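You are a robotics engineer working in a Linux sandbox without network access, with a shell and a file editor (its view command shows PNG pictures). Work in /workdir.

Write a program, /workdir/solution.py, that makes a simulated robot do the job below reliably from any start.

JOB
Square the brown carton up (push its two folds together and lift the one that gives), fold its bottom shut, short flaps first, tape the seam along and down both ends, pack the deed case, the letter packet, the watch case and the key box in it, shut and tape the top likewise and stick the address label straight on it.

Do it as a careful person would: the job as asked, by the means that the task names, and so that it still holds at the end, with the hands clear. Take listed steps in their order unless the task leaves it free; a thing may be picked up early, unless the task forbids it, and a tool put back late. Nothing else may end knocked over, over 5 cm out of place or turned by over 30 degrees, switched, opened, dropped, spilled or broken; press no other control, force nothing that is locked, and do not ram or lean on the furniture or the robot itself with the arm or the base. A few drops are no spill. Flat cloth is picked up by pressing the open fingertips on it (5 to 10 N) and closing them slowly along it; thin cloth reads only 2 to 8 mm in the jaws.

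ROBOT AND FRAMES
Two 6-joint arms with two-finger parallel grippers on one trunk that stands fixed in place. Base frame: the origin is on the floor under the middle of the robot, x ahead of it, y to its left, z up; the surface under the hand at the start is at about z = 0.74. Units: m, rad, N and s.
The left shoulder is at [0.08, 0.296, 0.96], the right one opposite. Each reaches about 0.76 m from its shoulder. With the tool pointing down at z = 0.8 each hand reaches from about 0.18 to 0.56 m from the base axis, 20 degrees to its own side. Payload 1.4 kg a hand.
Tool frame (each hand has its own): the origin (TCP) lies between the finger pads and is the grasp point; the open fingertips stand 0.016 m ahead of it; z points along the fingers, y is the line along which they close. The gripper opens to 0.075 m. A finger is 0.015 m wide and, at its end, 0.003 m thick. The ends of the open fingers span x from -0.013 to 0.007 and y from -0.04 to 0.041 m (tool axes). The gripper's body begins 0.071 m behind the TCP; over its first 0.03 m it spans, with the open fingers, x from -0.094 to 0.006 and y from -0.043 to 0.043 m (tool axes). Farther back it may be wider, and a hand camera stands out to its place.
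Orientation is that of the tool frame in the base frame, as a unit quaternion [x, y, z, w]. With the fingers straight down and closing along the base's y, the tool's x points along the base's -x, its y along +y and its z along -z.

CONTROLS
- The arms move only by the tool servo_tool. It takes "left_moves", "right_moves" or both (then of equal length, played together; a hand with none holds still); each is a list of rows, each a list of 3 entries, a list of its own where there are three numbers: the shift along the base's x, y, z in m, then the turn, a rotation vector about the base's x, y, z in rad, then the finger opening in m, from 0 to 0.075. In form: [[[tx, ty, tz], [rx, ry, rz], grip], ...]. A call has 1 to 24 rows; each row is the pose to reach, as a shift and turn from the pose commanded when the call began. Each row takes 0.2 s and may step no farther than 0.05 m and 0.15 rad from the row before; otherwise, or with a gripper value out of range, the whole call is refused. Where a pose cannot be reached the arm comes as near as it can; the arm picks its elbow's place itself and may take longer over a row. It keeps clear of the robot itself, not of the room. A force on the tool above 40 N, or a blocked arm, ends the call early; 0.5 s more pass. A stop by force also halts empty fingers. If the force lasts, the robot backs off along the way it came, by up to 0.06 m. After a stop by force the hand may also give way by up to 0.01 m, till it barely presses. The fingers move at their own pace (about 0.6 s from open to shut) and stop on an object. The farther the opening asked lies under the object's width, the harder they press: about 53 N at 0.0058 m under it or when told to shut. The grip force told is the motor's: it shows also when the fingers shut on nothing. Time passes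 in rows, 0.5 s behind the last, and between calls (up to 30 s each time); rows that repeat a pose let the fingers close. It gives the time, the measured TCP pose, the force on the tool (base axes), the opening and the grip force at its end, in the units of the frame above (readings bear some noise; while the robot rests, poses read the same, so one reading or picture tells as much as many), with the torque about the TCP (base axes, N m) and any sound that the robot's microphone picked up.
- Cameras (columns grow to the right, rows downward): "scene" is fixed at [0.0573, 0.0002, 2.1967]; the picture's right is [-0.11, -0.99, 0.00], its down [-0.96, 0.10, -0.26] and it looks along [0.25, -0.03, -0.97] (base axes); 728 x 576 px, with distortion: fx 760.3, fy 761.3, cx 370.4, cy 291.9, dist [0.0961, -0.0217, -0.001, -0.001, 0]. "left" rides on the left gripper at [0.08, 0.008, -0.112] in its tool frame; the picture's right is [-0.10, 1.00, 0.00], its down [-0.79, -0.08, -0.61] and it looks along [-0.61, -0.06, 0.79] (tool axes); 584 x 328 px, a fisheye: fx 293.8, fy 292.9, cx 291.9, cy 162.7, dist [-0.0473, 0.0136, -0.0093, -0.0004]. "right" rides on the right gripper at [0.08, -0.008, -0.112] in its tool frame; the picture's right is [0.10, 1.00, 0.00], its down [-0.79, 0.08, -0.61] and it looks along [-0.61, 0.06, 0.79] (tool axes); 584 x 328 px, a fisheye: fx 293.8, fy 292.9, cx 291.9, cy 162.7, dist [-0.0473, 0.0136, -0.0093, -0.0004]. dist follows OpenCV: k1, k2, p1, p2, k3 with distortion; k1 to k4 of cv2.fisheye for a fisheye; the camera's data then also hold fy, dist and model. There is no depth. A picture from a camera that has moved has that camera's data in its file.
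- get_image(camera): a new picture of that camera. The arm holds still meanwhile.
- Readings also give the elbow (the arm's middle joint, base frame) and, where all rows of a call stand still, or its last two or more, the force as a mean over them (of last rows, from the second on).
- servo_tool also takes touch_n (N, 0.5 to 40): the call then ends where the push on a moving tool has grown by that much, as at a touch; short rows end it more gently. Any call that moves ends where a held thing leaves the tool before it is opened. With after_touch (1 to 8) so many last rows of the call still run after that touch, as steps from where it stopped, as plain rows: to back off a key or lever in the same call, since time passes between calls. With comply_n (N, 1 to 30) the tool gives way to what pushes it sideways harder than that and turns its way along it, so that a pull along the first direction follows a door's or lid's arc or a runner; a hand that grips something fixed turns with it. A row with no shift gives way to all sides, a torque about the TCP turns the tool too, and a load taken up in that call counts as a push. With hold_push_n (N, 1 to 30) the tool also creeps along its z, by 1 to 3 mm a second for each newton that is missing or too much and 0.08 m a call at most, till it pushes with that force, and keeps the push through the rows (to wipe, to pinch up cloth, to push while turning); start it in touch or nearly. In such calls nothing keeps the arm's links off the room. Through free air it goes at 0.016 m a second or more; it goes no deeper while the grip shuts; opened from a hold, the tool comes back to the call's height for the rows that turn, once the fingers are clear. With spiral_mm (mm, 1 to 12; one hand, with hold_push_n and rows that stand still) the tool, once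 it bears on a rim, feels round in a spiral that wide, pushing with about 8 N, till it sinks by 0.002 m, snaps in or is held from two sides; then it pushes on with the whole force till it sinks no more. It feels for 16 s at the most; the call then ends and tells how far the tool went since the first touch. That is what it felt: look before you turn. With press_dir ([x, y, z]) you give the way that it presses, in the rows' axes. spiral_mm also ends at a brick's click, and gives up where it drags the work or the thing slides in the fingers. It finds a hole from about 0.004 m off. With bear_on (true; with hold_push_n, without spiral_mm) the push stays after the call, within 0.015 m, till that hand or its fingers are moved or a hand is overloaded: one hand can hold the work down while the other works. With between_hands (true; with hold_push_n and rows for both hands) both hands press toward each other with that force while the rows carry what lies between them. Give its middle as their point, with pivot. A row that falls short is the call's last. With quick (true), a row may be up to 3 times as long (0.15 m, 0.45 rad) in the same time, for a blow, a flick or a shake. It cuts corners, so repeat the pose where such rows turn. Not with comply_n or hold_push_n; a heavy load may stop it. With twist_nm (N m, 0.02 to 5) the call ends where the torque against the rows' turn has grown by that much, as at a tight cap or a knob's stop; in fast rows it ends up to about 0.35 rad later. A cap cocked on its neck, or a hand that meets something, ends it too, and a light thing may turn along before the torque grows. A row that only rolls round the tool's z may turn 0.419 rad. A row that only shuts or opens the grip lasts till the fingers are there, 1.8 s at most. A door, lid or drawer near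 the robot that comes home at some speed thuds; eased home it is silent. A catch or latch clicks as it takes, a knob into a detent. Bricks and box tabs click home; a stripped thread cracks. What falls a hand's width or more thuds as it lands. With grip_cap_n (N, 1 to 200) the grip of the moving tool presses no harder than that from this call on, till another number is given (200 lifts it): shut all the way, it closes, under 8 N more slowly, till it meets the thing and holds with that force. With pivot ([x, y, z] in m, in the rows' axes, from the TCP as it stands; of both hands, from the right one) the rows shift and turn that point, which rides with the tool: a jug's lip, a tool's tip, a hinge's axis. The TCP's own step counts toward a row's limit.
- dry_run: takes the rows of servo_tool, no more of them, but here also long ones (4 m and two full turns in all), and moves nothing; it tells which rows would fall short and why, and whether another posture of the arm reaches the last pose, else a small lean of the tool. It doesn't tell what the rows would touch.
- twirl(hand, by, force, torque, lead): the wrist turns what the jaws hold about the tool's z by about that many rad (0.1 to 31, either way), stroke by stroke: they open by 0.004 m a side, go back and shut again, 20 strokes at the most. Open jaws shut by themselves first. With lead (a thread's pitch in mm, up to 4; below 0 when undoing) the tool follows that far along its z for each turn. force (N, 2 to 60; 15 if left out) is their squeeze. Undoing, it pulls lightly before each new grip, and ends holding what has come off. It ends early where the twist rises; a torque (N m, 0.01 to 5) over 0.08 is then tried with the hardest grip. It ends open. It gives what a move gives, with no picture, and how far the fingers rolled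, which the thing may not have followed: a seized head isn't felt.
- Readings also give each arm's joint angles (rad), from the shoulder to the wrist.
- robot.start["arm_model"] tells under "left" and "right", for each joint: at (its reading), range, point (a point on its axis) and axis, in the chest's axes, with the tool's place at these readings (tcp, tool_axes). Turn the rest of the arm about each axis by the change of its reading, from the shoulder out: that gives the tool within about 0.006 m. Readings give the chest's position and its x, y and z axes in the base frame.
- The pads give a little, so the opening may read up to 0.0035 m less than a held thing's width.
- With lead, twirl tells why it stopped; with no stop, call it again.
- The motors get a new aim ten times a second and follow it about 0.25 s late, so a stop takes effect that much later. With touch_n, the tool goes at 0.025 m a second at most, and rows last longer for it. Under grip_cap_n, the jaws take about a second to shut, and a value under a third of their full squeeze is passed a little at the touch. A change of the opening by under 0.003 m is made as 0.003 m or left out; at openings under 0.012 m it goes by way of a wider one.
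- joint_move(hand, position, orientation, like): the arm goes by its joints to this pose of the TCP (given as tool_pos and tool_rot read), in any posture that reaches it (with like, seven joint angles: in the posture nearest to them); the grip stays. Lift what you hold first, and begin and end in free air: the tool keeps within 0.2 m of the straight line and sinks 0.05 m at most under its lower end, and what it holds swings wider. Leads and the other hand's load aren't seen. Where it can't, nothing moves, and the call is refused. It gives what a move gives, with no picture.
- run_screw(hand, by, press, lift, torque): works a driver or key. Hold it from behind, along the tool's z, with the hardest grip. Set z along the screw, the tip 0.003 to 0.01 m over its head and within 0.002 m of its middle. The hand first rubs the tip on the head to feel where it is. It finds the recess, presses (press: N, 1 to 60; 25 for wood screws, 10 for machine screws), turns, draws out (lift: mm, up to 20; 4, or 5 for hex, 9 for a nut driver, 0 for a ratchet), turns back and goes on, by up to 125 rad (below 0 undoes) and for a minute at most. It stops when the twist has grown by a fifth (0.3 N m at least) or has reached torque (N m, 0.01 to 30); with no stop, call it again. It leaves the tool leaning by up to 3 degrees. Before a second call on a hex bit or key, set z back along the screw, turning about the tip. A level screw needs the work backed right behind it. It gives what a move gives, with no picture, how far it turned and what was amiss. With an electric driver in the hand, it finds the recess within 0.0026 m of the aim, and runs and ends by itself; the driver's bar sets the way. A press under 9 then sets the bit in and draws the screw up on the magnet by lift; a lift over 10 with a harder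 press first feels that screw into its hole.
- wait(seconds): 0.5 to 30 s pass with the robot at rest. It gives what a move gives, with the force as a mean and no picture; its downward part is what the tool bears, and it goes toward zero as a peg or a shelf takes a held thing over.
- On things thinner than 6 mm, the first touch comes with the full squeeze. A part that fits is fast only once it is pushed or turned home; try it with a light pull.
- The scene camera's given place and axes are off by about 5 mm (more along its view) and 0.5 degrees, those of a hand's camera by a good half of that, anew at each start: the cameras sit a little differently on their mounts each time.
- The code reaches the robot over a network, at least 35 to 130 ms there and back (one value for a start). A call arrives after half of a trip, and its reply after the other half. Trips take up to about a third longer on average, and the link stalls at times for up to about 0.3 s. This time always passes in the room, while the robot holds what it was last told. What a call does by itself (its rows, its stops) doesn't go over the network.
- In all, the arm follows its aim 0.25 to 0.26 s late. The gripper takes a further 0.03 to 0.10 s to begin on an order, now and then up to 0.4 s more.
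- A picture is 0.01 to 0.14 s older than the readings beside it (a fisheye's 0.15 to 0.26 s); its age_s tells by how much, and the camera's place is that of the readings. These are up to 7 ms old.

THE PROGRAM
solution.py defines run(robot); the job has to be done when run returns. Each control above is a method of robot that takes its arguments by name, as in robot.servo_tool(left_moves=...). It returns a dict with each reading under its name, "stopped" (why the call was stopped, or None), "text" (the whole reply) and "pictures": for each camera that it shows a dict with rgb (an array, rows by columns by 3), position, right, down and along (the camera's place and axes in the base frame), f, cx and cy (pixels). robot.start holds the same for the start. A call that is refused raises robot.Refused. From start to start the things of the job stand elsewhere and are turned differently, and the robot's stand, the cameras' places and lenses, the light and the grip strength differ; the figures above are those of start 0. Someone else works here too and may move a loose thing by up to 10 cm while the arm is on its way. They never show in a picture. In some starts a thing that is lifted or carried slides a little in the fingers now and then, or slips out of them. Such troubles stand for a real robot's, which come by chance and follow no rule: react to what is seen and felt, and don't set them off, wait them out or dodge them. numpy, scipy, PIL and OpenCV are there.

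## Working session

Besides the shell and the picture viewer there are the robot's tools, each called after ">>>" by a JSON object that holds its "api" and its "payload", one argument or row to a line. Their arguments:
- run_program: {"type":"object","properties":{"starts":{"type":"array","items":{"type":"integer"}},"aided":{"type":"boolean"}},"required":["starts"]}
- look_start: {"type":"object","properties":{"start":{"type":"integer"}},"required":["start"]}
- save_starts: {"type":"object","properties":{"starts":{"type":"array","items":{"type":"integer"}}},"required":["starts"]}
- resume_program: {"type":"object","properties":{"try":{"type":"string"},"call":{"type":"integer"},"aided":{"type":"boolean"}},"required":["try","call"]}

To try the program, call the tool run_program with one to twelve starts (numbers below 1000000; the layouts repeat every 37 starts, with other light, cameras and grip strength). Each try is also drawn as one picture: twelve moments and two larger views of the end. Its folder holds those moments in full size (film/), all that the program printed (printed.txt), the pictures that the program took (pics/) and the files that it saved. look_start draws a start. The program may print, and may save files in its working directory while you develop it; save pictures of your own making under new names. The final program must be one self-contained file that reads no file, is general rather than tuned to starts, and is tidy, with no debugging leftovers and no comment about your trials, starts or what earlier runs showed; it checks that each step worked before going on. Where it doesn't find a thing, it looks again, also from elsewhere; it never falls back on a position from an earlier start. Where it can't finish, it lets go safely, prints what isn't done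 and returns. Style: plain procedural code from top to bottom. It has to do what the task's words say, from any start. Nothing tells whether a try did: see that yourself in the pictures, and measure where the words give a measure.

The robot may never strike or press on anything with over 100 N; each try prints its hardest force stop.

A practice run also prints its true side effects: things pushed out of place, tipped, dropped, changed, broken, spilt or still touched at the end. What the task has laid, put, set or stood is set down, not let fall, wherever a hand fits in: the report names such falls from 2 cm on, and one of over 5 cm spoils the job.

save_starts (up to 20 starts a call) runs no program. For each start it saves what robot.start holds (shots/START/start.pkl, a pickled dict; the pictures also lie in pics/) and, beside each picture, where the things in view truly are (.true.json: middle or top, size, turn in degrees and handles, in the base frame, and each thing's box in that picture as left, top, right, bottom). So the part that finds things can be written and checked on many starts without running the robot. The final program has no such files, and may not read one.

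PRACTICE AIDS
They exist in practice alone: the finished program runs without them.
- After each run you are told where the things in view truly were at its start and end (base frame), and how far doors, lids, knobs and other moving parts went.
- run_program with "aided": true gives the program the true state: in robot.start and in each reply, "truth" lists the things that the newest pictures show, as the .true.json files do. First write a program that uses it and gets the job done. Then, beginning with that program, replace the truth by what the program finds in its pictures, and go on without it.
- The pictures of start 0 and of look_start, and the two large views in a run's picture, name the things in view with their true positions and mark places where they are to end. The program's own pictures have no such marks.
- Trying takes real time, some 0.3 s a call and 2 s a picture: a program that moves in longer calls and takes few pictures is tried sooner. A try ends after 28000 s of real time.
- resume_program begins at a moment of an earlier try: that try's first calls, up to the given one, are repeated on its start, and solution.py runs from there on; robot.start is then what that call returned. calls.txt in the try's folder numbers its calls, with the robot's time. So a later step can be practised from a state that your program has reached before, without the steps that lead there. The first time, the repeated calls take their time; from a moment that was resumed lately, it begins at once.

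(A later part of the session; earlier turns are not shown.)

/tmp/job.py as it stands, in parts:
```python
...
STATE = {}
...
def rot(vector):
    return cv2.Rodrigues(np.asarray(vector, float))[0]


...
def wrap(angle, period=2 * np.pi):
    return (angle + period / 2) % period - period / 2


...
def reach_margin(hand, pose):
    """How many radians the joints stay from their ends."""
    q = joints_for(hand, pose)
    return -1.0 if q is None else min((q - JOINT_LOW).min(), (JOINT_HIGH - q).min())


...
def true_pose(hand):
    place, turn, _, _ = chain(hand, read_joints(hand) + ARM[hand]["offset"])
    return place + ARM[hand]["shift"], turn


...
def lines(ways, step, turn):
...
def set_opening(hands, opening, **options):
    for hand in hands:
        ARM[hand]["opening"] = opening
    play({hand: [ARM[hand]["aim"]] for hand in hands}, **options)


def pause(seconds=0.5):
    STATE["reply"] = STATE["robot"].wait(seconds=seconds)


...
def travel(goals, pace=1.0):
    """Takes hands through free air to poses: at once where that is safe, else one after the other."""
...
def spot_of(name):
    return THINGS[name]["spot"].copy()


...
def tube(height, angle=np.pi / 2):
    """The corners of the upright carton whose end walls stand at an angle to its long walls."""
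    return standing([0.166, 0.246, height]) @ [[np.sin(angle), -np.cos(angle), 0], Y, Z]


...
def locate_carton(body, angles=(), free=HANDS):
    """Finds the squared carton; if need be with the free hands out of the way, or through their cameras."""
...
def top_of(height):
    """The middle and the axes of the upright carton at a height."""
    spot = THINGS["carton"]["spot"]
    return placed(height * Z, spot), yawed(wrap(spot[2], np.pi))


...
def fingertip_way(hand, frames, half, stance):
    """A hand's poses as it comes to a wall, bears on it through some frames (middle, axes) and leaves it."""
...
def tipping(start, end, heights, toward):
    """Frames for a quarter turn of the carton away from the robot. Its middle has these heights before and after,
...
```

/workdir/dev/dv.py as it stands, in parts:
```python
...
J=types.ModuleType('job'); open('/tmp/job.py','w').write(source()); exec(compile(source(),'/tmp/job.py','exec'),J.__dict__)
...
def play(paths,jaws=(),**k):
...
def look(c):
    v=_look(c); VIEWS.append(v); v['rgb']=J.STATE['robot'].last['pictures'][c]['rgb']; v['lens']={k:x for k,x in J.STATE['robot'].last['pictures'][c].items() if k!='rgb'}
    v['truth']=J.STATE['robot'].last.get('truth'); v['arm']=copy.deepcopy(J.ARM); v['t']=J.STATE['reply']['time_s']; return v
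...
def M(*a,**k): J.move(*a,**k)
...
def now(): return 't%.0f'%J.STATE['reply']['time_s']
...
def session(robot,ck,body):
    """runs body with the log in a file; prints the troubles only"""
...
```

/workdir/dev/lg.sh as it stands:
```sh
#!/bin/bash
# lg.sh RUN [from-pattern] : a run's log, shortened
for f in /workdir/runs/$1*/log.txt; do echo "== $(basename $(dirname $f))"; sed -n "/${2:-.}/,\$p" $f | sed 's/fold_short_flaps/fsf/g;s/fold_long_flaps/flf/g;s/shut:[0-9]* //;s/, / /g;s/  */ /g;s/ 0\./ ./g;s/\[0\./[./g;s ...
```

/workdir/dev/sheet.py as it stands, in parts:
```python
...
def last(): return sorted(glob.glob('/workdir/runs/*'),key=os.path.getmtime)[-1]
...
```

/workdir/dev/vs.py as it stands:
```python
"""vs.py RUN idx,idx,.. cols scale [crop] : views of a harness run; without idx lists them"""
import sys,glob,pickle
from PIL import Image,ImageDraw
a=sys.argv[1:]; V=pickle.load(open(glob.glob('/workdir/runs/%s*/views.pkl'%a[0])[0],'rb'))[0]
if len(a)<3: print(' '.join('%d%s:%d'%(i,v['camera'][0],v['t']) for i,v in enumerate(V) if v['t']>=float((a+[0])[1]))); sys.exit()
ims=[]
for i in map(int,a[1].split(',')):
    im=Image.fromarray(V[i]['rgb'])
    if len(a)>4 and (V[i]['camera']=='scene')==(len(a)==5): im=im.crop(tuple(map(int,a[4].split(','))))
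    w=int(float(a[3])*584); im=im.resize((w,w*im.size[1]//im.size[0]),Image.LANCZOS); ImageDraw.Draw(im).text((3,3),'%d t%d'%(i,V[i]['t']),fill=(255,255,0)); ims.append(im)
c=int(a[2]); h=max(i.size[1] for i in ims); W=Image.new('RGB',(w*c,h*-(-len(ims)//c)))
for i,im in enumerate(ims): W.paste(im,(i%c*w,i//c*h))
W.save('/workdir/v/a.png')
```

>>> {"api": "resume_program", "payload": {
  "try": "115_start73",
  "call": 242,
  "aided": true
}}

```text
start 73: the program ran to its end; ended at 548 s after 51 calls; force stops 0; side effects: none; picture: runs/117_start73/film.png
truly, at the start (base frame, m): brown carton middle [0.434, 0.166, 0.742], turned -100.0 degrees; deed case middle [0.474, -0.37, 0.758], turned -39.0 degrees; brown carton inside top [0.39, 0.174, 0.823], turned -100.0 degrees; letter packet middle [0.293, 0.429, 0.752], turned -104.0 degrees; watch case middle [0.303, 0.592, 0.756], turned 78.0 degrees; key box middle [0.4, 0.414, 0.753], turned -67.0 degrees; address label middle [0.579, 0.429, 0.815], turned -61.0 degrees; red tape gun middle [0.508, -0.207, 0.769], turned -5.0 degrees; brown carton right wall middle [0.398, -0.031, 0.745], turned to 2.0 degrees (shut 90.0, open 0.0); brown carton right bottom flap middle [0.312, -0.015, 0.745], turned to -0.0 degrees (shut 90.0, open 0.0); brown carton right top flap middle [0.484, -0.046, 0.745], turned to -0.0 degrees (shut 90.0, open 0.0); brown carton back wall middle [0.405, 0.009, 0.751], turned to 178.0 degrees (shut 90.0, open 0.0); brown carton back bottom flap middle [0.315, 0.025, 0.751], turned to 0.0 degrees (shut 90.0, open 0.0); brown carton back top flap middle [0.495, -0.008, 0.751], turned to 0.0 degrees (shut 90.0, open 0.0)
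truly, at the end (base frame, m): brown carton middle [0.493, 0.031, 0.871], turned 96.0 degrees; deed case middle [0.474, -0.37, 0.758], turned -39.0 degrees; brown carton inside top [0.412, 0.023, 0.916], turned 96.0 degrees; letter packet middle [0.293, 0.429, 0.752], turned -104.0 degrees; watch case middle [0.303, 0.592, 0.756], turned 78.0 degrees; key box middle [0.4, 0.414, 0.753], turned -67.0 degrees; address label middle [0.579, 0.429, 0.815], turned -61.0 degrees; brown carton left wall middle [0.424, -0.095, 0.871], turned to 87.6 degrees (shut 90.0, open 0.0); brown carton right wall middle [0.399, 0.147, 0.871], turned to 87.6 degrees (shut 90.0, open 0.0); brown carton left bottom flap middle [0.421, -0.054, 0.918], turned to 89.9 degrees (shut 90.0, open 0.0); brown carton right bottom flap middle [0.402, 0.107, 0.912], turned to 99.5 degrees (shut 90.0, open 0.0); brown carton left top flap middle [0.424, -0.096, 0.784], turned to -0.8 degrees (shut 90.0, open 0.0); brown carton right top flap middle [0.399, 0.147, 0.784], turned to 0.1 degrees (shut 90.0, open 0.0); brown carton back bottom flap middle [0.37, 0.025, 0.922], turned to 90.2 degrees (shut 90.0, open 0.0); brown carton front bottom flap middle [0.453, 0.027, 0.922], turned to 90.2 degrees (shut 90.0, open 0.0); brown carton back wall middle [0.33, 0.021, 0.871], turned to 92.4 degrees (shut 90.0, open 0.0)
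truly, parts that move: brown carton right wall turns from 90 (shut) to 0 (open) degrees: 2 at the start, 2 to 87.7 on the way, 87.6 at the end; brown carton right bottom flap turns from 90 (shut) to 0 (open) degrees: -0 at the start, -0 to 99.5 on the way, 99.5 at the end; brown carton right top flap turns from 90 (shut) to 0 (open) degrees: -0 at the start, -0 to 0.1 on the way, 0.1 at the end; brown carton back wall turns from 90 (shut) to 0 (open) degrees: 178 at the start, 92.3 to 178 on the way, 92.4 at the end; brown carton back bottom flap turns from 90 (shut) to 0 (open) degrees: 0 at the start, 0 to 90.3 on the way, 90.2 at the end; brown carton back top flap turns from 90 (shut) to 0 (open) degrees: 0 at the start, 0 to 0.5 on the way, 0.5 at the end; brown carton left wall turns from 90 (shut) to 0 (open) degrees: 87.7 at the start, 87.6 to 87.7 on the way, 87.6 at the end; brown carton left bottom flap turns from 90 (shut) to 0 (open) degrees: 90 at the start, 89.9 to 90 on the way, 89.9 at the end
# END t548
```

```bash
cd /workdir; dev/lg.sh 117 . 150 | grep -v ' carton t' | head -40
```

```text
== 117_start73
(1.15 1.2 .1) .2947449187495973
([.485 .005 .883] 90 6.6) ([.485 .005 .883] 89 7.9)
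(0.93 1.2 .1) .33481683036873333
([.486 .006 .884] 90 8.1) ([.486 .006 .884] 89 7.4)
(1.35 1.2 .1) .09272958827769481
([.488 .012 .884] 90 6.0) ([.488 .012 .884] 90 6.1)
(1.15 1.2 .8) .2723138706230953
([.493 .018 .882] 90 11.6) ([.493 .018 .882] 89 11.2)
(0.93 .5 .8) .571658464286868
([.494 .024 .872] 90 10.5) ([.494 .024 .872] 90 10.7)
(0.93 .5 .1) .5837955096039236
([.491 .025 .87] 81 6.9) ([.491 .025 .87] 81 6.2)
(0.55 .5 .1) .7687803301742537
([.494 .031 .883] 90 7.6) ([.494 .031 .883] 89 7.6)
# END t548
```

```bash
cd /workdir; cat > solution.py <<'E'
import sys; sys.path.insert(0,'/workdir/dev')
from dv import *
def cz():
    J.look('scene'); T={t['name']:t for t in J.STATE['robot'].last.get('truth')}; c=T.get('brown carton') or {}; r=J.STATE['reply']
    tips=[p+A@J.TIP for p,A in (J.true_pose(h) for h in (L,R))]
    W=[T.get('brown carton %s wall'%h,{}).get('centre') for h in ('right','left')]
    print(now(),c.get('centre'),c.get('yaw'),c.get('tilt'),r['left_force'],r['right_force'],*[w and ((t-w)*1000).round() for t,w in zip(tips,W)],tips[0][2].round(3))
def body():
    J.set_opening(J.HANDS,0); st_=(1.15,1.2,.1)
    J.locate_carton(J.tube(J.ONE_END_SHUT)); s=J.spot_of('carton'); s[2]=J.wrap(s[2],np.pi)
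    fr=J.tipping(s,J.STATE['work spot'],(.131,.083),.05)
    W={h:J.fingertip_way(h,fr,.123,st_) for h in J.HANDS}
    J.travel({h:W[h][0] for h in W}); M({h:W[h][:5] for h in W},.01,.07); cz()
    P_=J.lines({h:W[h][5:9] for h in W},.007,.07)
    for i in range(len(P_[L])):
        J.play({h:P_[h][i:i+1] for h in W}); cz()
def run(robot): session(robot,'115_73_tape1',body)
E
```

```text
(no output)
```

>>> {"api": "resume_program", "payload": {
  "try": "115_start73",
  "call": 242,
  "aided": true
}}

```text
start 73: the program ran to its end; ended at 486 s after 40 calls; force stops 0; side effects: none; picture: runs/118_start73/film.png
truly, at the start (base frame, m): brown carton middle [0.434, 0.166, 0.742], turned -100.0 degrees; deed case middle [0.474, -0.37, 0.758], turned -39.0 degrees; brown carton inside top [0.39, 0.174, 0.823], turned -100.0 degrees; letter packet middle [0.293, 0.429, 0.752], turned -104.0 degrees; watch case middle [0.303, 0.592, 0.756], turned 78.0 degrees; key box middle [0.4, 0.414, 0.753], turned -67.0 degrees; address label middle [0.579, 0.429, 0.815], turned -61.0 degrees; red tape gun middle [0.508, -0.207, 0.769], turned -5.0 degrees; brown carton right wall middle [0.398, -0.031, 0.745], turned to 2.0 degrees (shut 90.0, open 0.0); brown carton right bottom flap middle [0.312, -0.015, 0.745], turned to -0.0 degrees (shut 90.0, open 0.0); brown carton right top flap middle [0.484, -0.046, 0.745], turned to -0.0 degrees (shut 90.0, open 0.0); brown carton back wall middle [0.405, 0.009, 0.751], turned to 178.0 degrees (shut 90.0, open 0.0); brown carton back bottom flap middle [0.315, 0.025, 0.751], turned to 0.0 degrees (shut 90.0, open 0.0); brown carton back top flap middle [0.495, -0.008, 0.751], turned to 0.0 degrees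 (shut 90.0, open 0.0)
truly, at the end (base frame, m): brown carton middle [0.391, 0.035, 0.742], turned 116.0 degrees; deed case middle [0.474, -0.37, 0.758], turned -39.0 degrees; letter packet middle [0.293, 0.429, 0.752], turned -104.0 degrees; watch case middle [0.303, 0.592, 0.756], turned 78.0 degrees; key box middle [0.4, 0.414, 0.753], turned -67.0 degrees; address label middle [0.579, 0.429, 0.815], turned -61.0 degrees; brown carton back wall middle [0.388, 0.041, 0.905], turned to 92.4 degrees (shut 90.0, open 0.0); brown carton left top flap middle [0.366, -0.111, 0.824], turned to -0.8 degrees (shut 90.0, open 0.0); brown carton right wall middle [0.335, 0.147, 0.824], turned to 87.6 degrees (shut 90.0, open 0.0); brown carton right bottom flap middle [0.39, 0.129, 0.825], turned to 97.8 degrees (shut 90.0, open 0.0); brown carton back bottom flap middle [0.433, 0.063, 0.865], turned to 90.3 degrees (shut 90.0, open 0.0); brown carton back top flap middle [0.307, 0.0, 0.905], turned to 0.4 degrees (shut 90.0, open 0.0); brown carton right top flap middle [0.257, 0.108, 0.823], turned to 0.1 degrees (shut 90.0, open 0.0); brown carton left wall middle [0.444, -0.071, 0.824], turned to 87.6 degrees (shut 90.0, open 0.0); brown carton left bottom flap middle [0.468, -0.014, 0.822], turned to 90.0 degrees (shut 90.0, open 0.0); brown carton front bottom flap middle [0.436, 0.057, 0.782], turned to 90.2 degrees (shut 90.0, open 0.0)
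truly, parts that move: brown carton right wall turns from 90 (shut) to 0 (open) degrees: 2 at the start, 2 to 87.7 on the way, 87.6 at the end; brown carton right bottom flap turns from 90 (shut) to 0 (open) degrees: -0 at the start, -0 to 99.5 on the way, 97.8 at the end; brown carton right top flap turns from 90 (shut) to 0 (open) degrees: -0 at the start, -0 to 0.1 on the way, 0.1 at the end; brown carton back wall turns from 90 (shut) to 0 (open) degrees: 178 at the start, 92.3 to 178 on the way, 92.4 at the end; brown carton back bottom flap turns from 90 (shut) to 0 (open) degrees: 0 at the start, 0 to 90.3 on the way, 90.3 at the end; brown carton back top flap turns from 90 (shut) to 0 (open) degrees: 0 at the start, 0 to 0.5 on the way, 0.4 at the end; brown carton left wall turns from 90 (shut) to 0 (open) degrees: 87.7 at the start, 87.6 to 87.7 on the way, 87.6 at the end; brown carton left bottom flap turns from 90 (shut) to 0 (open) degrees: 90 at the start, 90 to 90 on the way, 90 at the end
# END t486
```

```bash
cd /workdir; dev/lg.sh 118 . 150 | grep -v ' carton t' | head -40
```

```text
== 118_start73
 stance left (1.15 1.2 .1)
 stance right (1.15 1.2 .1)
t467 [.486 .002 .871] 92.0 90 [-.6 7.7 1.8] [-.7 -8.9 .5] [-48. 2. 1.] [-47. -6. 1.] .872
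t468 [.486 .003 .872] 92.0 88 [-.3 7.1 -1.0] [.0 -6.6 -1.2] [-47. 3. 2.] [-47. -6. 2.] .876
t470 [.486 .003 .871] 92.0 86 [-1.3 7.6 -.9] [.3 -6.9 -1.9] [-47. 1. 6.] [-47. -6. 4.] .883
t471 [.485 .003 .871] 92.0 83 [.2 7.4 -1.8] [.7 -7.2 -1.0] [-47. 3. 9.] [-47. -6. 7.] .889
t472 [.485 .003 .87] 92.0 80 [-1.0 7.2 -.1] [.9 -7.2 -1.6] [-47. 3. 12.] [-47. -6. 9.] .895
t473 [.484 .002 .868] 91.0 77 [-.4 8.6 -.6] [.7 -8.8 -1.8] [-46. 3. 15.] [-47. -5. 13.] .902
t474 [.483 .002 .868] 91.0 74 [-.6 6.6 -.6] [.6 -7.0 -2.0] [-45. 3. 18.] [-46. -5. 16.] .907
t475 [.48 .001 .866] 91.0 71 [-.5 7.0 .2] [.9 -5.9 -1.8] [-45. 2. 22.] [-44. -5. 17.] .913
t476 [.477 .001 .862] 91.0 67 [-1.1 6.3 -.9] [-.6 -6.5 -1.0] [-42. 3. 26.] [-44. -5. 22.] .919
t477 [.472 .002 .856] 91.0 61 [-.6 6.6 -.3] [-.5 -6.6 -1.0] [-41. 3. 30.] [-41. -5. 27.] .925
t478 [.468 .001 .851] 91.0 57 [-.5 6.8 -.1] [.0 -6.9 -.6] [-39. 4. 34.] [-39. -5. 31.] .929
t479 [.458 .0 .842] 91.0 49 [.0 6.2 -1.5] [.1 -6.9 -.7] [-34. 4. 40.] [-35. -5. 36.] .934
t480 [.401 -.002 .804] 92.0 19 [-.4 4.4 -.9] [.1 -5.5 -1.4] [-10. 4. 60.] [-14. -5. 55.] .939
t481 [.391 .035 .742] 116.0 0 [-1.2 -.6 -.2] [-.8 -.3 .5] [ 22. -22. 124.] [-82. -49. 124.] .948
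t482 [.391 .035 .742] 116.0 0 [-.1 .8 -.3] [-1.4 -.3 .7] [ 23. -24. 128.] [-82. -48. 127.] .952
t484 [.391 .035 .742] 116.0 0 [-.5 -.1 .4] [-1.2 .2 .4] [ 25. -24. 130.] [-81. -49. 130.] .954
t485 [.391 .035 .742] 116.0 0 [-1.0 .4 -.4] [.5 .1 -.6] [ 26. -25. 132.] [-79. -48. 132.] .956
t486 [.391 .035 .742] 116.0 0 [-.3 -.6 -.3] [-.9 .8 .1] [ 30. -24. 134.] [-76. -49. 134.] .958
# END t486
```

```bash
cd /workdir; cat > solution.py <<'E'
import sys; sys.path.insert(0,'/workdir/dev')
from dv import *
def cz():
    J.look('scene'); T={t['name']:t for t in J.STATE['robot'].last.get('truth')}
    return [round((T['brown carton %s wall'%h]['centre'][2]-.871)*1000) if 'brown carton %s wall'%h in T else None for h in ('right','left')]
def body():
    for st_,op in [((1.15,1.2,.1),0),((1.35,1.2,.1),0),((.55,.5,.1),0),((.93,1.2,.1),0),((1.15,1.2,.1),.02),((1.15,1.2,-.5),0),((1.1,.8,-1.57),.04)]:
        J.set_opening(J.HANDS,op)
        J.locate_carton(J.tube(J.ONE_END_SHUT)); m,A=J.top_of(.15)
        fr=[(m,A),(m+.015*Z,A),(m,A)]
        W={h:J.fingertip_way(h,fr,.123,st_) for h in J.HANDS}
        mg=min(J.reach_margin(h,p) for h in W for p in W[h]); print(st_,op,round(mg,2))
        if mg<0: continue
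        def F(i,f): return {h:[(*W[h][i][:2],W[h][i][2]*f/8)] for h in W}
        J.travel({h:W[h][0] for h in W}); M({h:W[h][:4] for h in W},.01,.07); M(F(4,14)); M(F(5,14),.005); out=[]
        for f in (14,9,6,4.5,3,2):
            M(F(5,f)); out.append('%s(%.0f):%s'%(f,J.STATE['reply']['left_force'][1],cz()))
        print(*out)
        M({h:W[h][7:] for h in W},.01,.07)
def run(robot): session(robot,'115_73_tape1',body)
E
```

```text
(no output)
```

>>> {"api": "resume_program", "payload": {
  "try": "115_start73",
  "call": 242,
  "aided": true
}}

```text
start 73: the program ran to its end; ended at 582 s after 134 calls; force stops 0; side effects: none; picture: runs/119_start73/film.png
truly, at the start (base frame, m): brown carton middle [0.434, 0.166, 0.742], turned -100.0 degrees; deed case middle [0.474, -0.37, 0.758], turned -39.0 degrees; brown carton inside top [0.39, 0.174, 0.823], turned -100.0 degrees; letter packet middle [0.293, 0.429, 0.752], turned -104.0 degrees; watch case middle [0.303, 0.592, 0.756], turned 78.0 degrees; key box middle [0.4, 0.414, 0.753], turned -67.0 degrees; address label middle [0.579, 0.429, 0.815], turned -61.0 degrees; red tape gun middle [0.508, -0.207, 0.769], turned -5.0 degrees; brown carton right wall middle [0.398, -0.031, 0.745], turned to 2.0 degrees (shut 90.0, open 0.0); brown carton right bottom flap middle [0.312, -0.015, 0.745], turned to -0.0 degrees (shut 90.0, open 0.0); brown carton right top flap middle [0.484, -0.046, 0.745], turned to -0.0 degrees (shut 90.0, open 0.0); brown carton back wall middle [0.405, 0.009, 0.751], turned to 178.0 degrees (shut 90.0, open 0.0); brown carton back bottom flap middle [0.315, 0.025, 0.751], turned to 0.0 degrees (shut 90.0, open 0.0); brown carton back top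 flap middle [0.495, -0.008, 0.751], turned to 0.0 degrees (shut 90.0, open 0.0)
truly, at the end (base frame, m): brown carton middle [0.497, 0.021, 0.871], turned 94.0 degrees; deed case middle [0.474, -0.37, 0.758], turned -39.0 degrees; brown carton inside top [0.415, 0.015, 0.916], turned 94.0 degrees; letter packet middle [0.293, 0.429, 0.752], turned -104.0 degrees; watch case middle [0.303, 0.592, 0.756], turned 78.0 degrees; key box middle [0.4, 0.414, 0.753], turned -67.0 degrees; address label middle [0.579, 0.429, 0.815], turned -61.0 degrees; brown carton left wall middle [0.424, -0.103, 0.871], turned to 87.6 degrees (shut 90.0, open 0.0); brown carton right wall middle [0.405, 0.14, 0.871], turned to 87.6 degrees (shut 90.0, open 0.0); brown carton left bottom flap middle [0.423, -0.063, 0.918], turned to 89.8 degrees (shut 90.0, open 0.0); brown carton right bottom flap middle [0.407, 0.099, 0.912], turned to 99.4 degrees (shut 90.0, open 0.0); brown carton left top flap middle [0.424, -0.104, 0.784], turned to -0.8 degrees (shut 90.0, open 0.0); brown carton right top flap middle [0.406, 0.14, 0.784], turned to 0.1 degrees (shut 90.0, open 0.0); brown carton back bottom flap middle [0.374, 0.018, 0.922], turned to 90.1 degrees (shut 90.0, open 0.0); brown carton front bottom flap middle [0.456, 0.018, 0.922], turned to 90.1 degrees (shut 90.0, open 0.0); brown carton back wall middle [0.333, 0.015, 0.871], turned to 92.4 degrees (shut 90.0, open 0.0)
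truly, parts that move: brown carton right wall turns from 90 (shut) to 0 (open) degrees: 2 at the start, 2 to 87.7 on the way, 87.6 at the end; brown carton right bottom flap turns from 90 (shut) to 0 (open) degrees: -0 at the start, -0 to 99.5 on the way, 99.4 at the end; brown carton right top flap turns from 90 (shut) to 0 (open) degrees: -0 at the start, -0 to 0.1 on the way, 0.1 at the end; brown carton back wall turns from 90 (shut) to 0 (open) degrees: 178 at the start, 92.3 to 178 on the way, 92.4 at the end; brown carton back bottom flap turns from 90 (shut) to 0 (open) degrees: 0 at the start, 0 to 90.3 on the way, 90.1 at the end; brown carton back top flap turns from 90 (shut) to 0 (open) degrees: 0 at the start, 0 to 0.5 on the way, 0.5 at the end; brown carton left wall turns from 90 (shut) to 0 (open) degrees: 87.7 at the start, 87.6 to 87.7 on the way, 87.6 at the end; brown carton left bottom flap turns from 90 (shut) to 0 (open) degrees: 90 at the start, 89.8 to 90 on the way, 89.8 at the end
# END t582
```

```bash
cd /workdir; dev/lg.sh 119 . 150 | grep -v ' carton t' | head -40
```

```text
== 119_start73
(1.15 1.2 .1) 0 .29
14(11):[13 13] 9(7):[13 13] 6(4):[14 13] 4.5(4):[13 14] 3(4):[12 13] 2(2):[12 13]
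(1.35 1.2 .1) 0 .09
14(13):[13 13] 9(7):[13 12] 6(8):[14 13] 4.5(5):[14 14] 3(2):[12 13] 2(2):[13 13]
(0.55 .5 .1) 0 .87
14(13):[14 13] 9(9):[14 14] 6(4):[13 12] 4.5(4):[12 12] 3(4):[12 12] 2(2):[12 12]
(0.93 1.2 .1) 0 .36
14(12):[13 13] 9(7):[13 13] 6(4):[13 14] 4.5(4):[13 14] 3(2):[12 14] 2(2):[12 13]
(1.15 1.2 .1) .02 .31
14(18):[12 11] 9(13):[12 11] 6(10):[11 11] 4.5(10):[12 11] 3(8):[11 10] 2(7):[11 11]
(1.15 1.2 -.5) 0 .33
14(12):[12 12] 9(7):[12 12] 6(5):[12 13] 4.5(4):[12 12] 3(3):[12 13] 2(3):[13 13]
(1.1 .8 -1.57) .04 .42
14(12):[0 0] 9(6):[0 0] 6(7):[0 0] 4.5(4):[0 0] 3(4):[0 0] 2(2):[0 0]
# END t582
```

```bash
cd /workdir; cat > solution.py <<'E'
import sys; sys.path.insert(0,'/workdir/dev')
from dv import *
def cz():
    J.look('scene'); T={t['name']:t for t in J.STATE['robot'].last.get('truth')}; c=T.get('brown carton') or {}; r=J.STATE['reply']
    tips=[p+A@J.TIP for p,A in (J.true_pose(h) for h in (L,R))]
    W=[T.get('brown carton %s wall'%h,{}).get('centre') for h in ('right','left')]; B=J.rot([0,rad(90-(c.get('tilt') or 0)),0])
    print(now(),c.get('yaw'),c.get('tilt'),r['left_force'][1],r['right_force'][1],*[w and ((t-w)@B*1000).round() for t,w in zip(tips,W)],tips[0][2].round(3),*[(J.true_pose(h)[1][1]).round(2) for h in (L,R)])
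def body():
    J.set_opening(J.HANDS,0); st_=(1.15,1.2,.1)
    J.locate_carton(J.tube(J.ONE_END_SHUT)); m,A=J.top_of(.15)
    W={h:J.fingertip_way(h,[(m,A),(m+.08*Z,A),(m,A)],.123,st_) for h in J.HANDS}
    J.travel({h:W[h][0] for h in W}); M({h:W[h][:6] for h in W},.01,.07); cz(); J.pause(4); cz(); M({h:W[h][6:] for h in W},.01,.07)
    J.locate_carton(J.tube(J.ONE_END_SHUT)); s=J.spot_of('carton'); s[2]=J.wrap(s[2],np.pi)
    fr=J.tipping(s,J.STATE['work spot'],(.131,.083),.05)
    W={h:[(*p[:2],p[2]*2) for p in J.fingertip_way(h,fr,.123,st_)] for h in J.HANDS}
    J.travel({h:W[h][0] for h in W}); M({h:W[h][:5] for h in W},.01,.07); cz()
    P_=J.lines({h:W[h][5:10] for h in W},.02,.12)
    for i in range(len(P_[L])):
        J.play({h:P_[h][i:i+1] for h in W}); cz(); J.look(L); J.look(R)
def run(robot): session(robot,'115_73_tape1',body)
E
```

```text
(no output)
```

>>> {"api": "resume_program", "payload": {
  "try": "115_start73",
  "call": 242,
  "aided": true
}}

```text
start 73: the program ran to its end; ended at 497 s after 53 calls; force stops 0; side effects: none; picture: runs/120_start73/film.png
truly, at the start (base frame, m): brown carton middle [0.434, 0.166, 0.742], turned -100.0 degrees; deed case middle [0.474, -0.37, 0.758], turned -39.0 degrees; brown carton inside top [0.39, 0.174, 0.823], turned -100.0 degrees; letter packet middle [0.293, 0.429, 0.752], turned -104.0 degrees; watch case middle [0.303, 0.592, 0.756], turned 78.0 degrees; key box middle [0.4, 0.414, 0.753], turned -67.0 degrees; address label middle [0.579, 0.429, 0.815], turned -61.0 degrees; red tape gun middle [0.508, -0.207, 0.769], turned -5.0 degrees; brown carton right wall middle [0.398, -0.031, 0.745], turned to 2.0 degrees (shut 90.0, open 0.0); brown carton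 right bottom flap middle [0.312, -0.015, 0.745], turned to -0.0 degrees (shut 90.0, open 0.0); brown carton right top flap middle [0.484, -0.046, 0.745], turned to -0.0 degrees (shut 90.0, open 0.0); brown carton back wall middle [0.405, 0.009, 0.751], turned to 178.0 degrees (shut 90.0, open 0.0); brown carton back bottom flap middle [0.315, 0.025, 0.751], turned to 0.0 degrees (shut 90.0, open 0.0); brown carton back top flap middle [0.495, -0.008, 0.751], turned to 0.0 degrees (shut 90.0, open 0.0)
truly, at the end (base frame, m): brown carton middle [0.414, 0.012, 0.871], turned 93.0 degrees; deed case middle [0.474, -0.37, 0.758], turned -39.0 degrees; brown carton inside top [0.332, 0.007, 0.916], turned 93.0 degrees; letter packet middle [0.293, 0.429, 0.752], turned -104.0 degrees; watch case middle [0.303, 0.592, 0.756], turned 78.0 degrees; key box middle [0.4, 0.414, 0.753], turned -67.0 degrees; address label middle [0.579, 0.429, 0.815], turned -61.0 degrees; brown carton left bottom flap middle [0.338, -0.071, 0.918], turned to 90.0 degrees (shut 90.0, open 0.0); brown carton right bottom flap middle [0.326, 0.092, 0.912], turned to 98.9 degrees (shut 90.0, open 0.0); brown carton left wall middle [0.338, -0.112, 0.871], turned to 87.7 degrees (shut 90.0, open 0.0); brown carton right wall middle [0.325, 0.132, 0.871], turned to 87.7 degrees (shut 90.0, open 0.0); brown carton front bottom flap middle [0.373, 0.009, 0.922], turned to 90.2 degrees (shut 90.0, open 0.0); brown carton back bottom flap middle [0.291, 0.011, 0.922], turned to 90.3 degrees (shut 90.0, open 0.0); brown carton left top flap middle [0.338, -0.112, 0.784], turned to -0.8 degrees (shut 90.0, open 0.0); brown carton right top flap middle [0.325, 0.132, 0.784], turned to 0.1 degrees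 (shut 90.0, open 0.0); brown carton back wall middle [0.25, 0.009, 0.871], turned to 92.3 degrees (shut 90.0, open 0.0)
truly, parts that move: brown carton right wall turns from 90 (shut) to 0 (open) degrees: 2 at the start, 2 to 87.7 on the way, 87.7 at the end; brown carton right bottom flap turns from 90 (shut) to 0 (open) degrees: -0 at the start, -0 to 99.5 on the way, 98.9 at the end; brown carton right top flap turns from 90 (shut) to 0 (open) degrees: -0 at the start, -0 to 0.1 on the way, 0.1 at the end; brown carton back wall turns from 90 (shut) to 0 (open) degrees: 178 at the start, 92.3 to 178 on the way, 92.3 at the end; brown carton back bottom flap turns from 90 (shut) to 0 (open) degrees: 0 at the start, 0 to 90.3 on the way, 90.3 at the end; brown carton back top flap turns from 90 (shut) to 0 (open) degrees: 0 at the start, 0 to 0.5 on the way, 0.2 at the end; brown carton left wall turns from 90 (shut) to 0 (open) degrees: 87.7 at the start, 87.6 to 87.7 on the way, 87.7 at the end; brown carton left bottom flap turns from 90 (shut) to 0 (open) degrees: 90 at the start, 90 to 90 on the way, 90 at the end
# END t497
```

```bash
cd /workdir; dev/lg.sh 120 . 150 | grep -v ' carton t' | head -40
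```

```text
== 120_start73
t469 92.0 89 6.9 -8.2 [ 3. 1. 21.] [ 4. -6. 20.] .968 [-.05 .43 -.9 ] [.03 .39 .92]
t474 92.0 89 7.9 -6.8 [ 3. 1. 21.] [ 4. -6. 20.] .968 [-.05 .43 -.9 ] [.03 .39 .92]
 stance left (1.15 1.2 .1)
 stance right (1.15 1.2 .1)
t482 92.0 90 14.3 -12.8 [-50. 2. .] [-48. -5. -.] .872 [-.05 .42 -.91] [.02 .37 .93]
t483 92.0 90 14.6 -13.1 [-50. 1. 1.] [-48. -5. 1.] .883 [-.05 .42 -.9 ] [.02 .38 .93]
t485 91.0 89 15.5 -15.3 [-50. 2. 1.] [-48. -5. -1.] .896 [-.05 .42 -.9 ] [.02 .38 .93]
t486 91.0 82 14.1 -13.6 [-50. 1. 2.] [-48. -5. 1.] .91 [-.05 .43 -.9 ] [.02 .39 .92]
t488 91.0 76 13.6 -13.3 [-51. 2. 4.] [-48. -4. 1.] .925 [-.05 .43 -.9 ] [.02 .39 .92]
t489 91.0 68 14.5 -15.7 [-51. 3. 3.] [-48. -5. 1.] .933 [-.05 .42 -.9 ] [.02 .4 .92]
t491 94.0 78 14.5 -14.1 [-13. . 57.] [-25. -6. 55.] .944 [-.05 .42 -.91] [.02 .4 .92]
t492 93.0 90 -.4 .2 [ 29. -12. 89.] [20. . 88.] .96 [-.04 .34 -.94] [.01 .32 .95]
t494 93.0 90 .0 .4 [ 35. -12. 93.] [24. 1. 93.] .964 [-.04 .33 -.94] [.01 .33 .95]
t495 93.0 90 -1.4 .2 [ 41. -12. 92.] [31. -. 90.] .963 [-.03 .34 -.94] [.01 .33 .95]
t497 93.0 90 -.6 .7 [ 47. -13. 89.] [36. -1. 89.] .96 [-.03 .33 -.94] [.01 .33 .94]
# END t497
```

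```bash
cd /workdir; grep servo runs/120_start73/calls.txt | tail -12 | cut -c1-100; python dev/vs.py 120 488; python dev/vs.py 120 18,19,20,21,22,23 3 .75 200,250,560,500
```

```text
253 479.6 s servo_tool
254 482.3 s servo_tool
256 483.4 s servo_tool
260 484.8 s servo_tool
264 486.4 s servo_tool
268 487.8 s servo_tool
272 489.4 s servo_tool
276 490.9 s servo_tool
280 492.4 s servo_tool
284 493.9 s servo_tool
288 495.2 s servo_tool
292 496.6 s servo_tool
17s:489 18l:489 19r:489 20s:490 21l:490 22r:490 23s:492 24l:492 25r:492 26s:493 27l:493 28r:493 29s:495 30l:495 31r:495 32s:496 33l:496 34r:496
```

View /workdir/v/a.png

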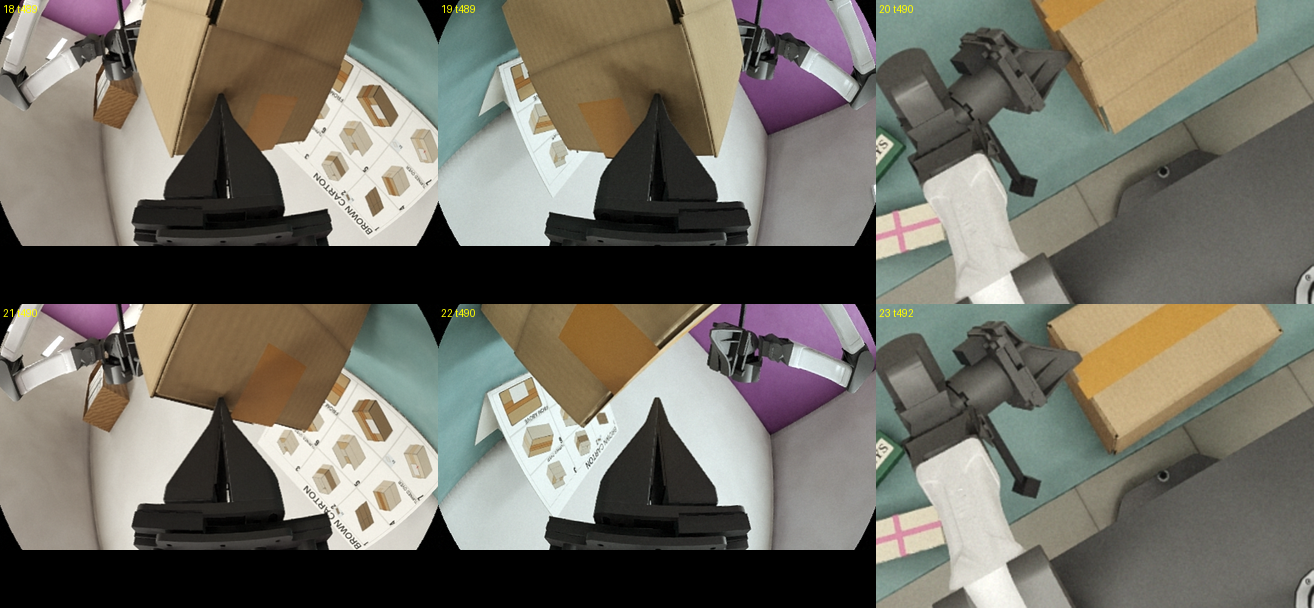

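```bash
cd /workdir; cat > solution.py <<'E'
import sys; sys.path.insert(0,'/workdir/dev')
from dv import *
def cz():
    J.look('scene'); T={t['name']:t for t in J.STATE['robot'].last.get('truth')}
    return [round((T['brown carton %s wall'%h]['centre'][2]-.871)*1000) if 'brown carton %s wall'%h in T else None for h in ('right','left')]
def body():
    J.set_opening(J.HANDS,0)
    for st_ in [(1.15,.7,.1),(1.1,.8,-1.57),(.93,.5,.8),(1.15,1.2,.1),(1.15,.3,.1),(1.15,.7,-.5),(.55,.1,.1),(.55,-.2,.1),(.55,1.2,.1),(1.15,1.2,.8),(1.15,.7,.1)]:
        J.locate_carton(J.tube(J.ONE_END_SHUT)); m,A=J.top_of(.155); b=np.r_[.41,0,m[2]]
        fr=[(m,A),(m+.015*Z,A),(b,np.eye(3))]
        W={h:J.fingertip_way(h,fr,.123,st_) for h in J.HANDS}
        mg=min(J.reach_margin(h,p) for h in W for p in W[h])
        if mg<0: continue
        def F(i,f): return {h:[(*W[h][i][:2],W[h][i][2]*f/8)] for h in W}
        J.travel({h:W[h][0] for h in W}); M({h:W[h][:4] for h in W},.01,.07); M(F(4,8)); M(F(5,8),.005); out=[]
        for f in (8,3):
            M(F(5,f)); out.append('%s(%.0f):%s'%(f,J.STATE['reply']['left_force'][1],cz()))
        print(st_,W[L][4][1][2].round(2),*out)
        M({h:W[h][6:] for h in W},.01,.07)
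def run(robot): session(robot,'115_73_tape1',body)
E
```

```text
(no output)
```

>>> {"api": "resume_program", "payload": {
  "try": "115_start73",
  "call": 242,
  "aided": true
}}

```text
start 73: the program ran to its end; ended at 605 s after 112 calls; force stops 0; side effects: none; picture: runs/121_start73/film.png
truly, at the start (base frame, m): brown carton middle [0.434, 0.166, 0.742], turned -100.0 degrees; deed case middle [0.474, -0.37, 0.758], turned -39.0 degrees; brown carton inside top [0.39, 0.174, 0.823], turned -100.0 degrees; letter packet middle [0.293, 0.429, 0.752], turned -104.0 degrees; watch case middle [0.303, 0.592, 0.756], turned 78.0 degrees; key box middle [0.4, 0.414, 0.753], turned -67.0 degrees; address label middle [0.579, 0.429, 0.815], turned -61.0 degrees; red tape gun middle [0.508, -0.207, 0.769], turned -5.0 degrees; brown carton right wall middle [0.398, -0.031, 0.745], turned to 2.0 degrees (shut 90.0, open 0.0); brown carton right bottom flap middle [0.312, -0.015, 0.745], turned to -0.0 degrees (shut 90.0, open 0.0); brown carton right top flap middle [0.484, -0.046, 0.745], turned to -0.0 degrees (shut 90.0, open 0.0); brown carton back wall middle [0.405, 0.009, 0.751], turned to 178.0 degrees (shut 90.0, open 0.0); brown carton back bottom flap middle [0.315, 0.025, 0.751], turned to 0.0 degrees (shut 90.0, open 0.0); brown carton back top flap middle [0.495, -0.008, 0.751], turned to 0.0 degrees (shut 90.0, open 0.0)
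truly, at the end (base frame, m): brown carton middle [0.492, 0.005, 0.871], turned 93.0 degrees; deed case middle [0.474, -0.37, 0.758], turned -39.0 degrees; brown carton inside top [0.411, 0.001, 0.916], turned 93.0 degrees; letter packet middle [0.293, 0.429, 0.752], turned -104.0 degrees; watch case middle [0.303, 0.592, 0.756], turned 78.0 degrees; key box middle [0.4, 0.414, 0.753], turned -67.0 degrees; address label middle [0.579, 0.429, 0.815], turned -61.0 degrees; brown carton right wall middle [0.405, 0.126, 0.871], turned to 87.6 degrees (shut 90.0, open 0.0); brown carton left wall middle [0.416, -0.118, 0.871], turned to 87.6 degrees (shut 90.0, open 0.0); brown carton right bottom flap middle [0.405, 0.086, 0.912], turned to 99.4 degrees (shut 90.0, open 0.0); brown carton left bottom flap middle [0.416, -0.077, 0.918], turned to 89.8 degrees (shut 90.0, open 0.0); brown carton right top flap middle [0.405, 0.126, 0.784], turned to 0.1 degrees (shut 90.0, open 0.0); brown carton left top flap middle [0.416, -0.118, 0.784], turned to -0.8 degrees (shut 90.0, open 0.0); brown carton back bottom flap middle [0.369, 0.005, 0.922], turned to 90.1 degrees (shut 90.0, open 0.0); brown carton front bottom flap middle [0.452, 0.003, 0.922], turned to 90.1 degrees (shut 90.0, open 0.0); brown carton back wall middle [0.329, 0.003, 0.871], turned to 92.4 degrees (shut 90.0, open 0.0)
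truly, parts that move: brown carton right wall turns from 90 (shut) to 0 (open) degrees: 2 at the start, 2 to 87.7 on the way, 87.6 at the end; brown carton right bottom flap turns from 90 (shut) to 0 (open) degrees: -0 at the start, -0 to 99.5 on the way, 99.4 at the end; brown carton right top flap turns from 90 (shut) to 0 (open) degrees: -0 at the start, -0 to 0.1 on the way, 0.1 at the end; brown carton back wall turns from 90 (shut) to 0 (open) degrees: 178 at the start, 92.3 to 178 on the way, 92.4 at the end; brown carton back bottom flap turns from 90 (shut) to 0 (open) degrees: 0 at the start, 0 to 90.3 on the way, 90.1 at the end; brown carton back top flap turns from 90 (shut) to 0 (open) degrees: 0 at the start, 0 to 0.5 on the way, 0.5 at the end; brown carton left wall turns from 90 (shut) to 0 (open) degrees: 87.7 at the start, 87.6 to 87.7 on the way, 87.6 at the end; brown carton left bottom flap turns from 90 (shut) to 0 (open) degrees: 90 at the start, 89.8 to 90 on the way, 89.8 at the end
# END t604
```

```bash
cd /workdir; dev/lg.sh 121 . 150 | grep -v ' carton t' | head -40
```

```text
== 121_start73
(1.15 .7 .1) [-.57 -.76 -.31] 8(7):[0 0] 3(3):[0 0]
(1.1 .8 -1.57) [-.62 .72 -.32] 8(7):[0 0] 3(3):[0 0]
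(0.93 .5 .8) [ .17 -.83 -.52] 8(9):[0 0] 3(6):[0 0]
(1.15 1.2 .1) [-.89 -.42 -.15] 8(7):[13 13] 3(2):[13 13]
(1.15 .3 .1) [-.21 -.9 -.39] 8(7):[0 0] 3(1):[0 0]
(1.15 .7 -.5) [-.9 -.3 -.31] 8(8):[0 0] 3(4):[0 0]
(0.55 .1 .1) [-.05 -.53 -.85] 8(8):[12 13] 3(3):[12 13]
(0.55 -.2 .1) [ .25 -.49 -.84] 8(8):[12 13] 3(3):[13 14]
(0.55 1.2 .1) [-.91 -.28 -.31] 8(8):[13 13] 3(3):[12 12]
(1.15 1.2 .8) [-.41 -.9 -.15] 8(12):[13 12] 3(7):[13 12]
(1.15 .7 .1) [-.57 -.76 -.31] 8(8):[0 0] 3(3):[0 0]
# END t604
```

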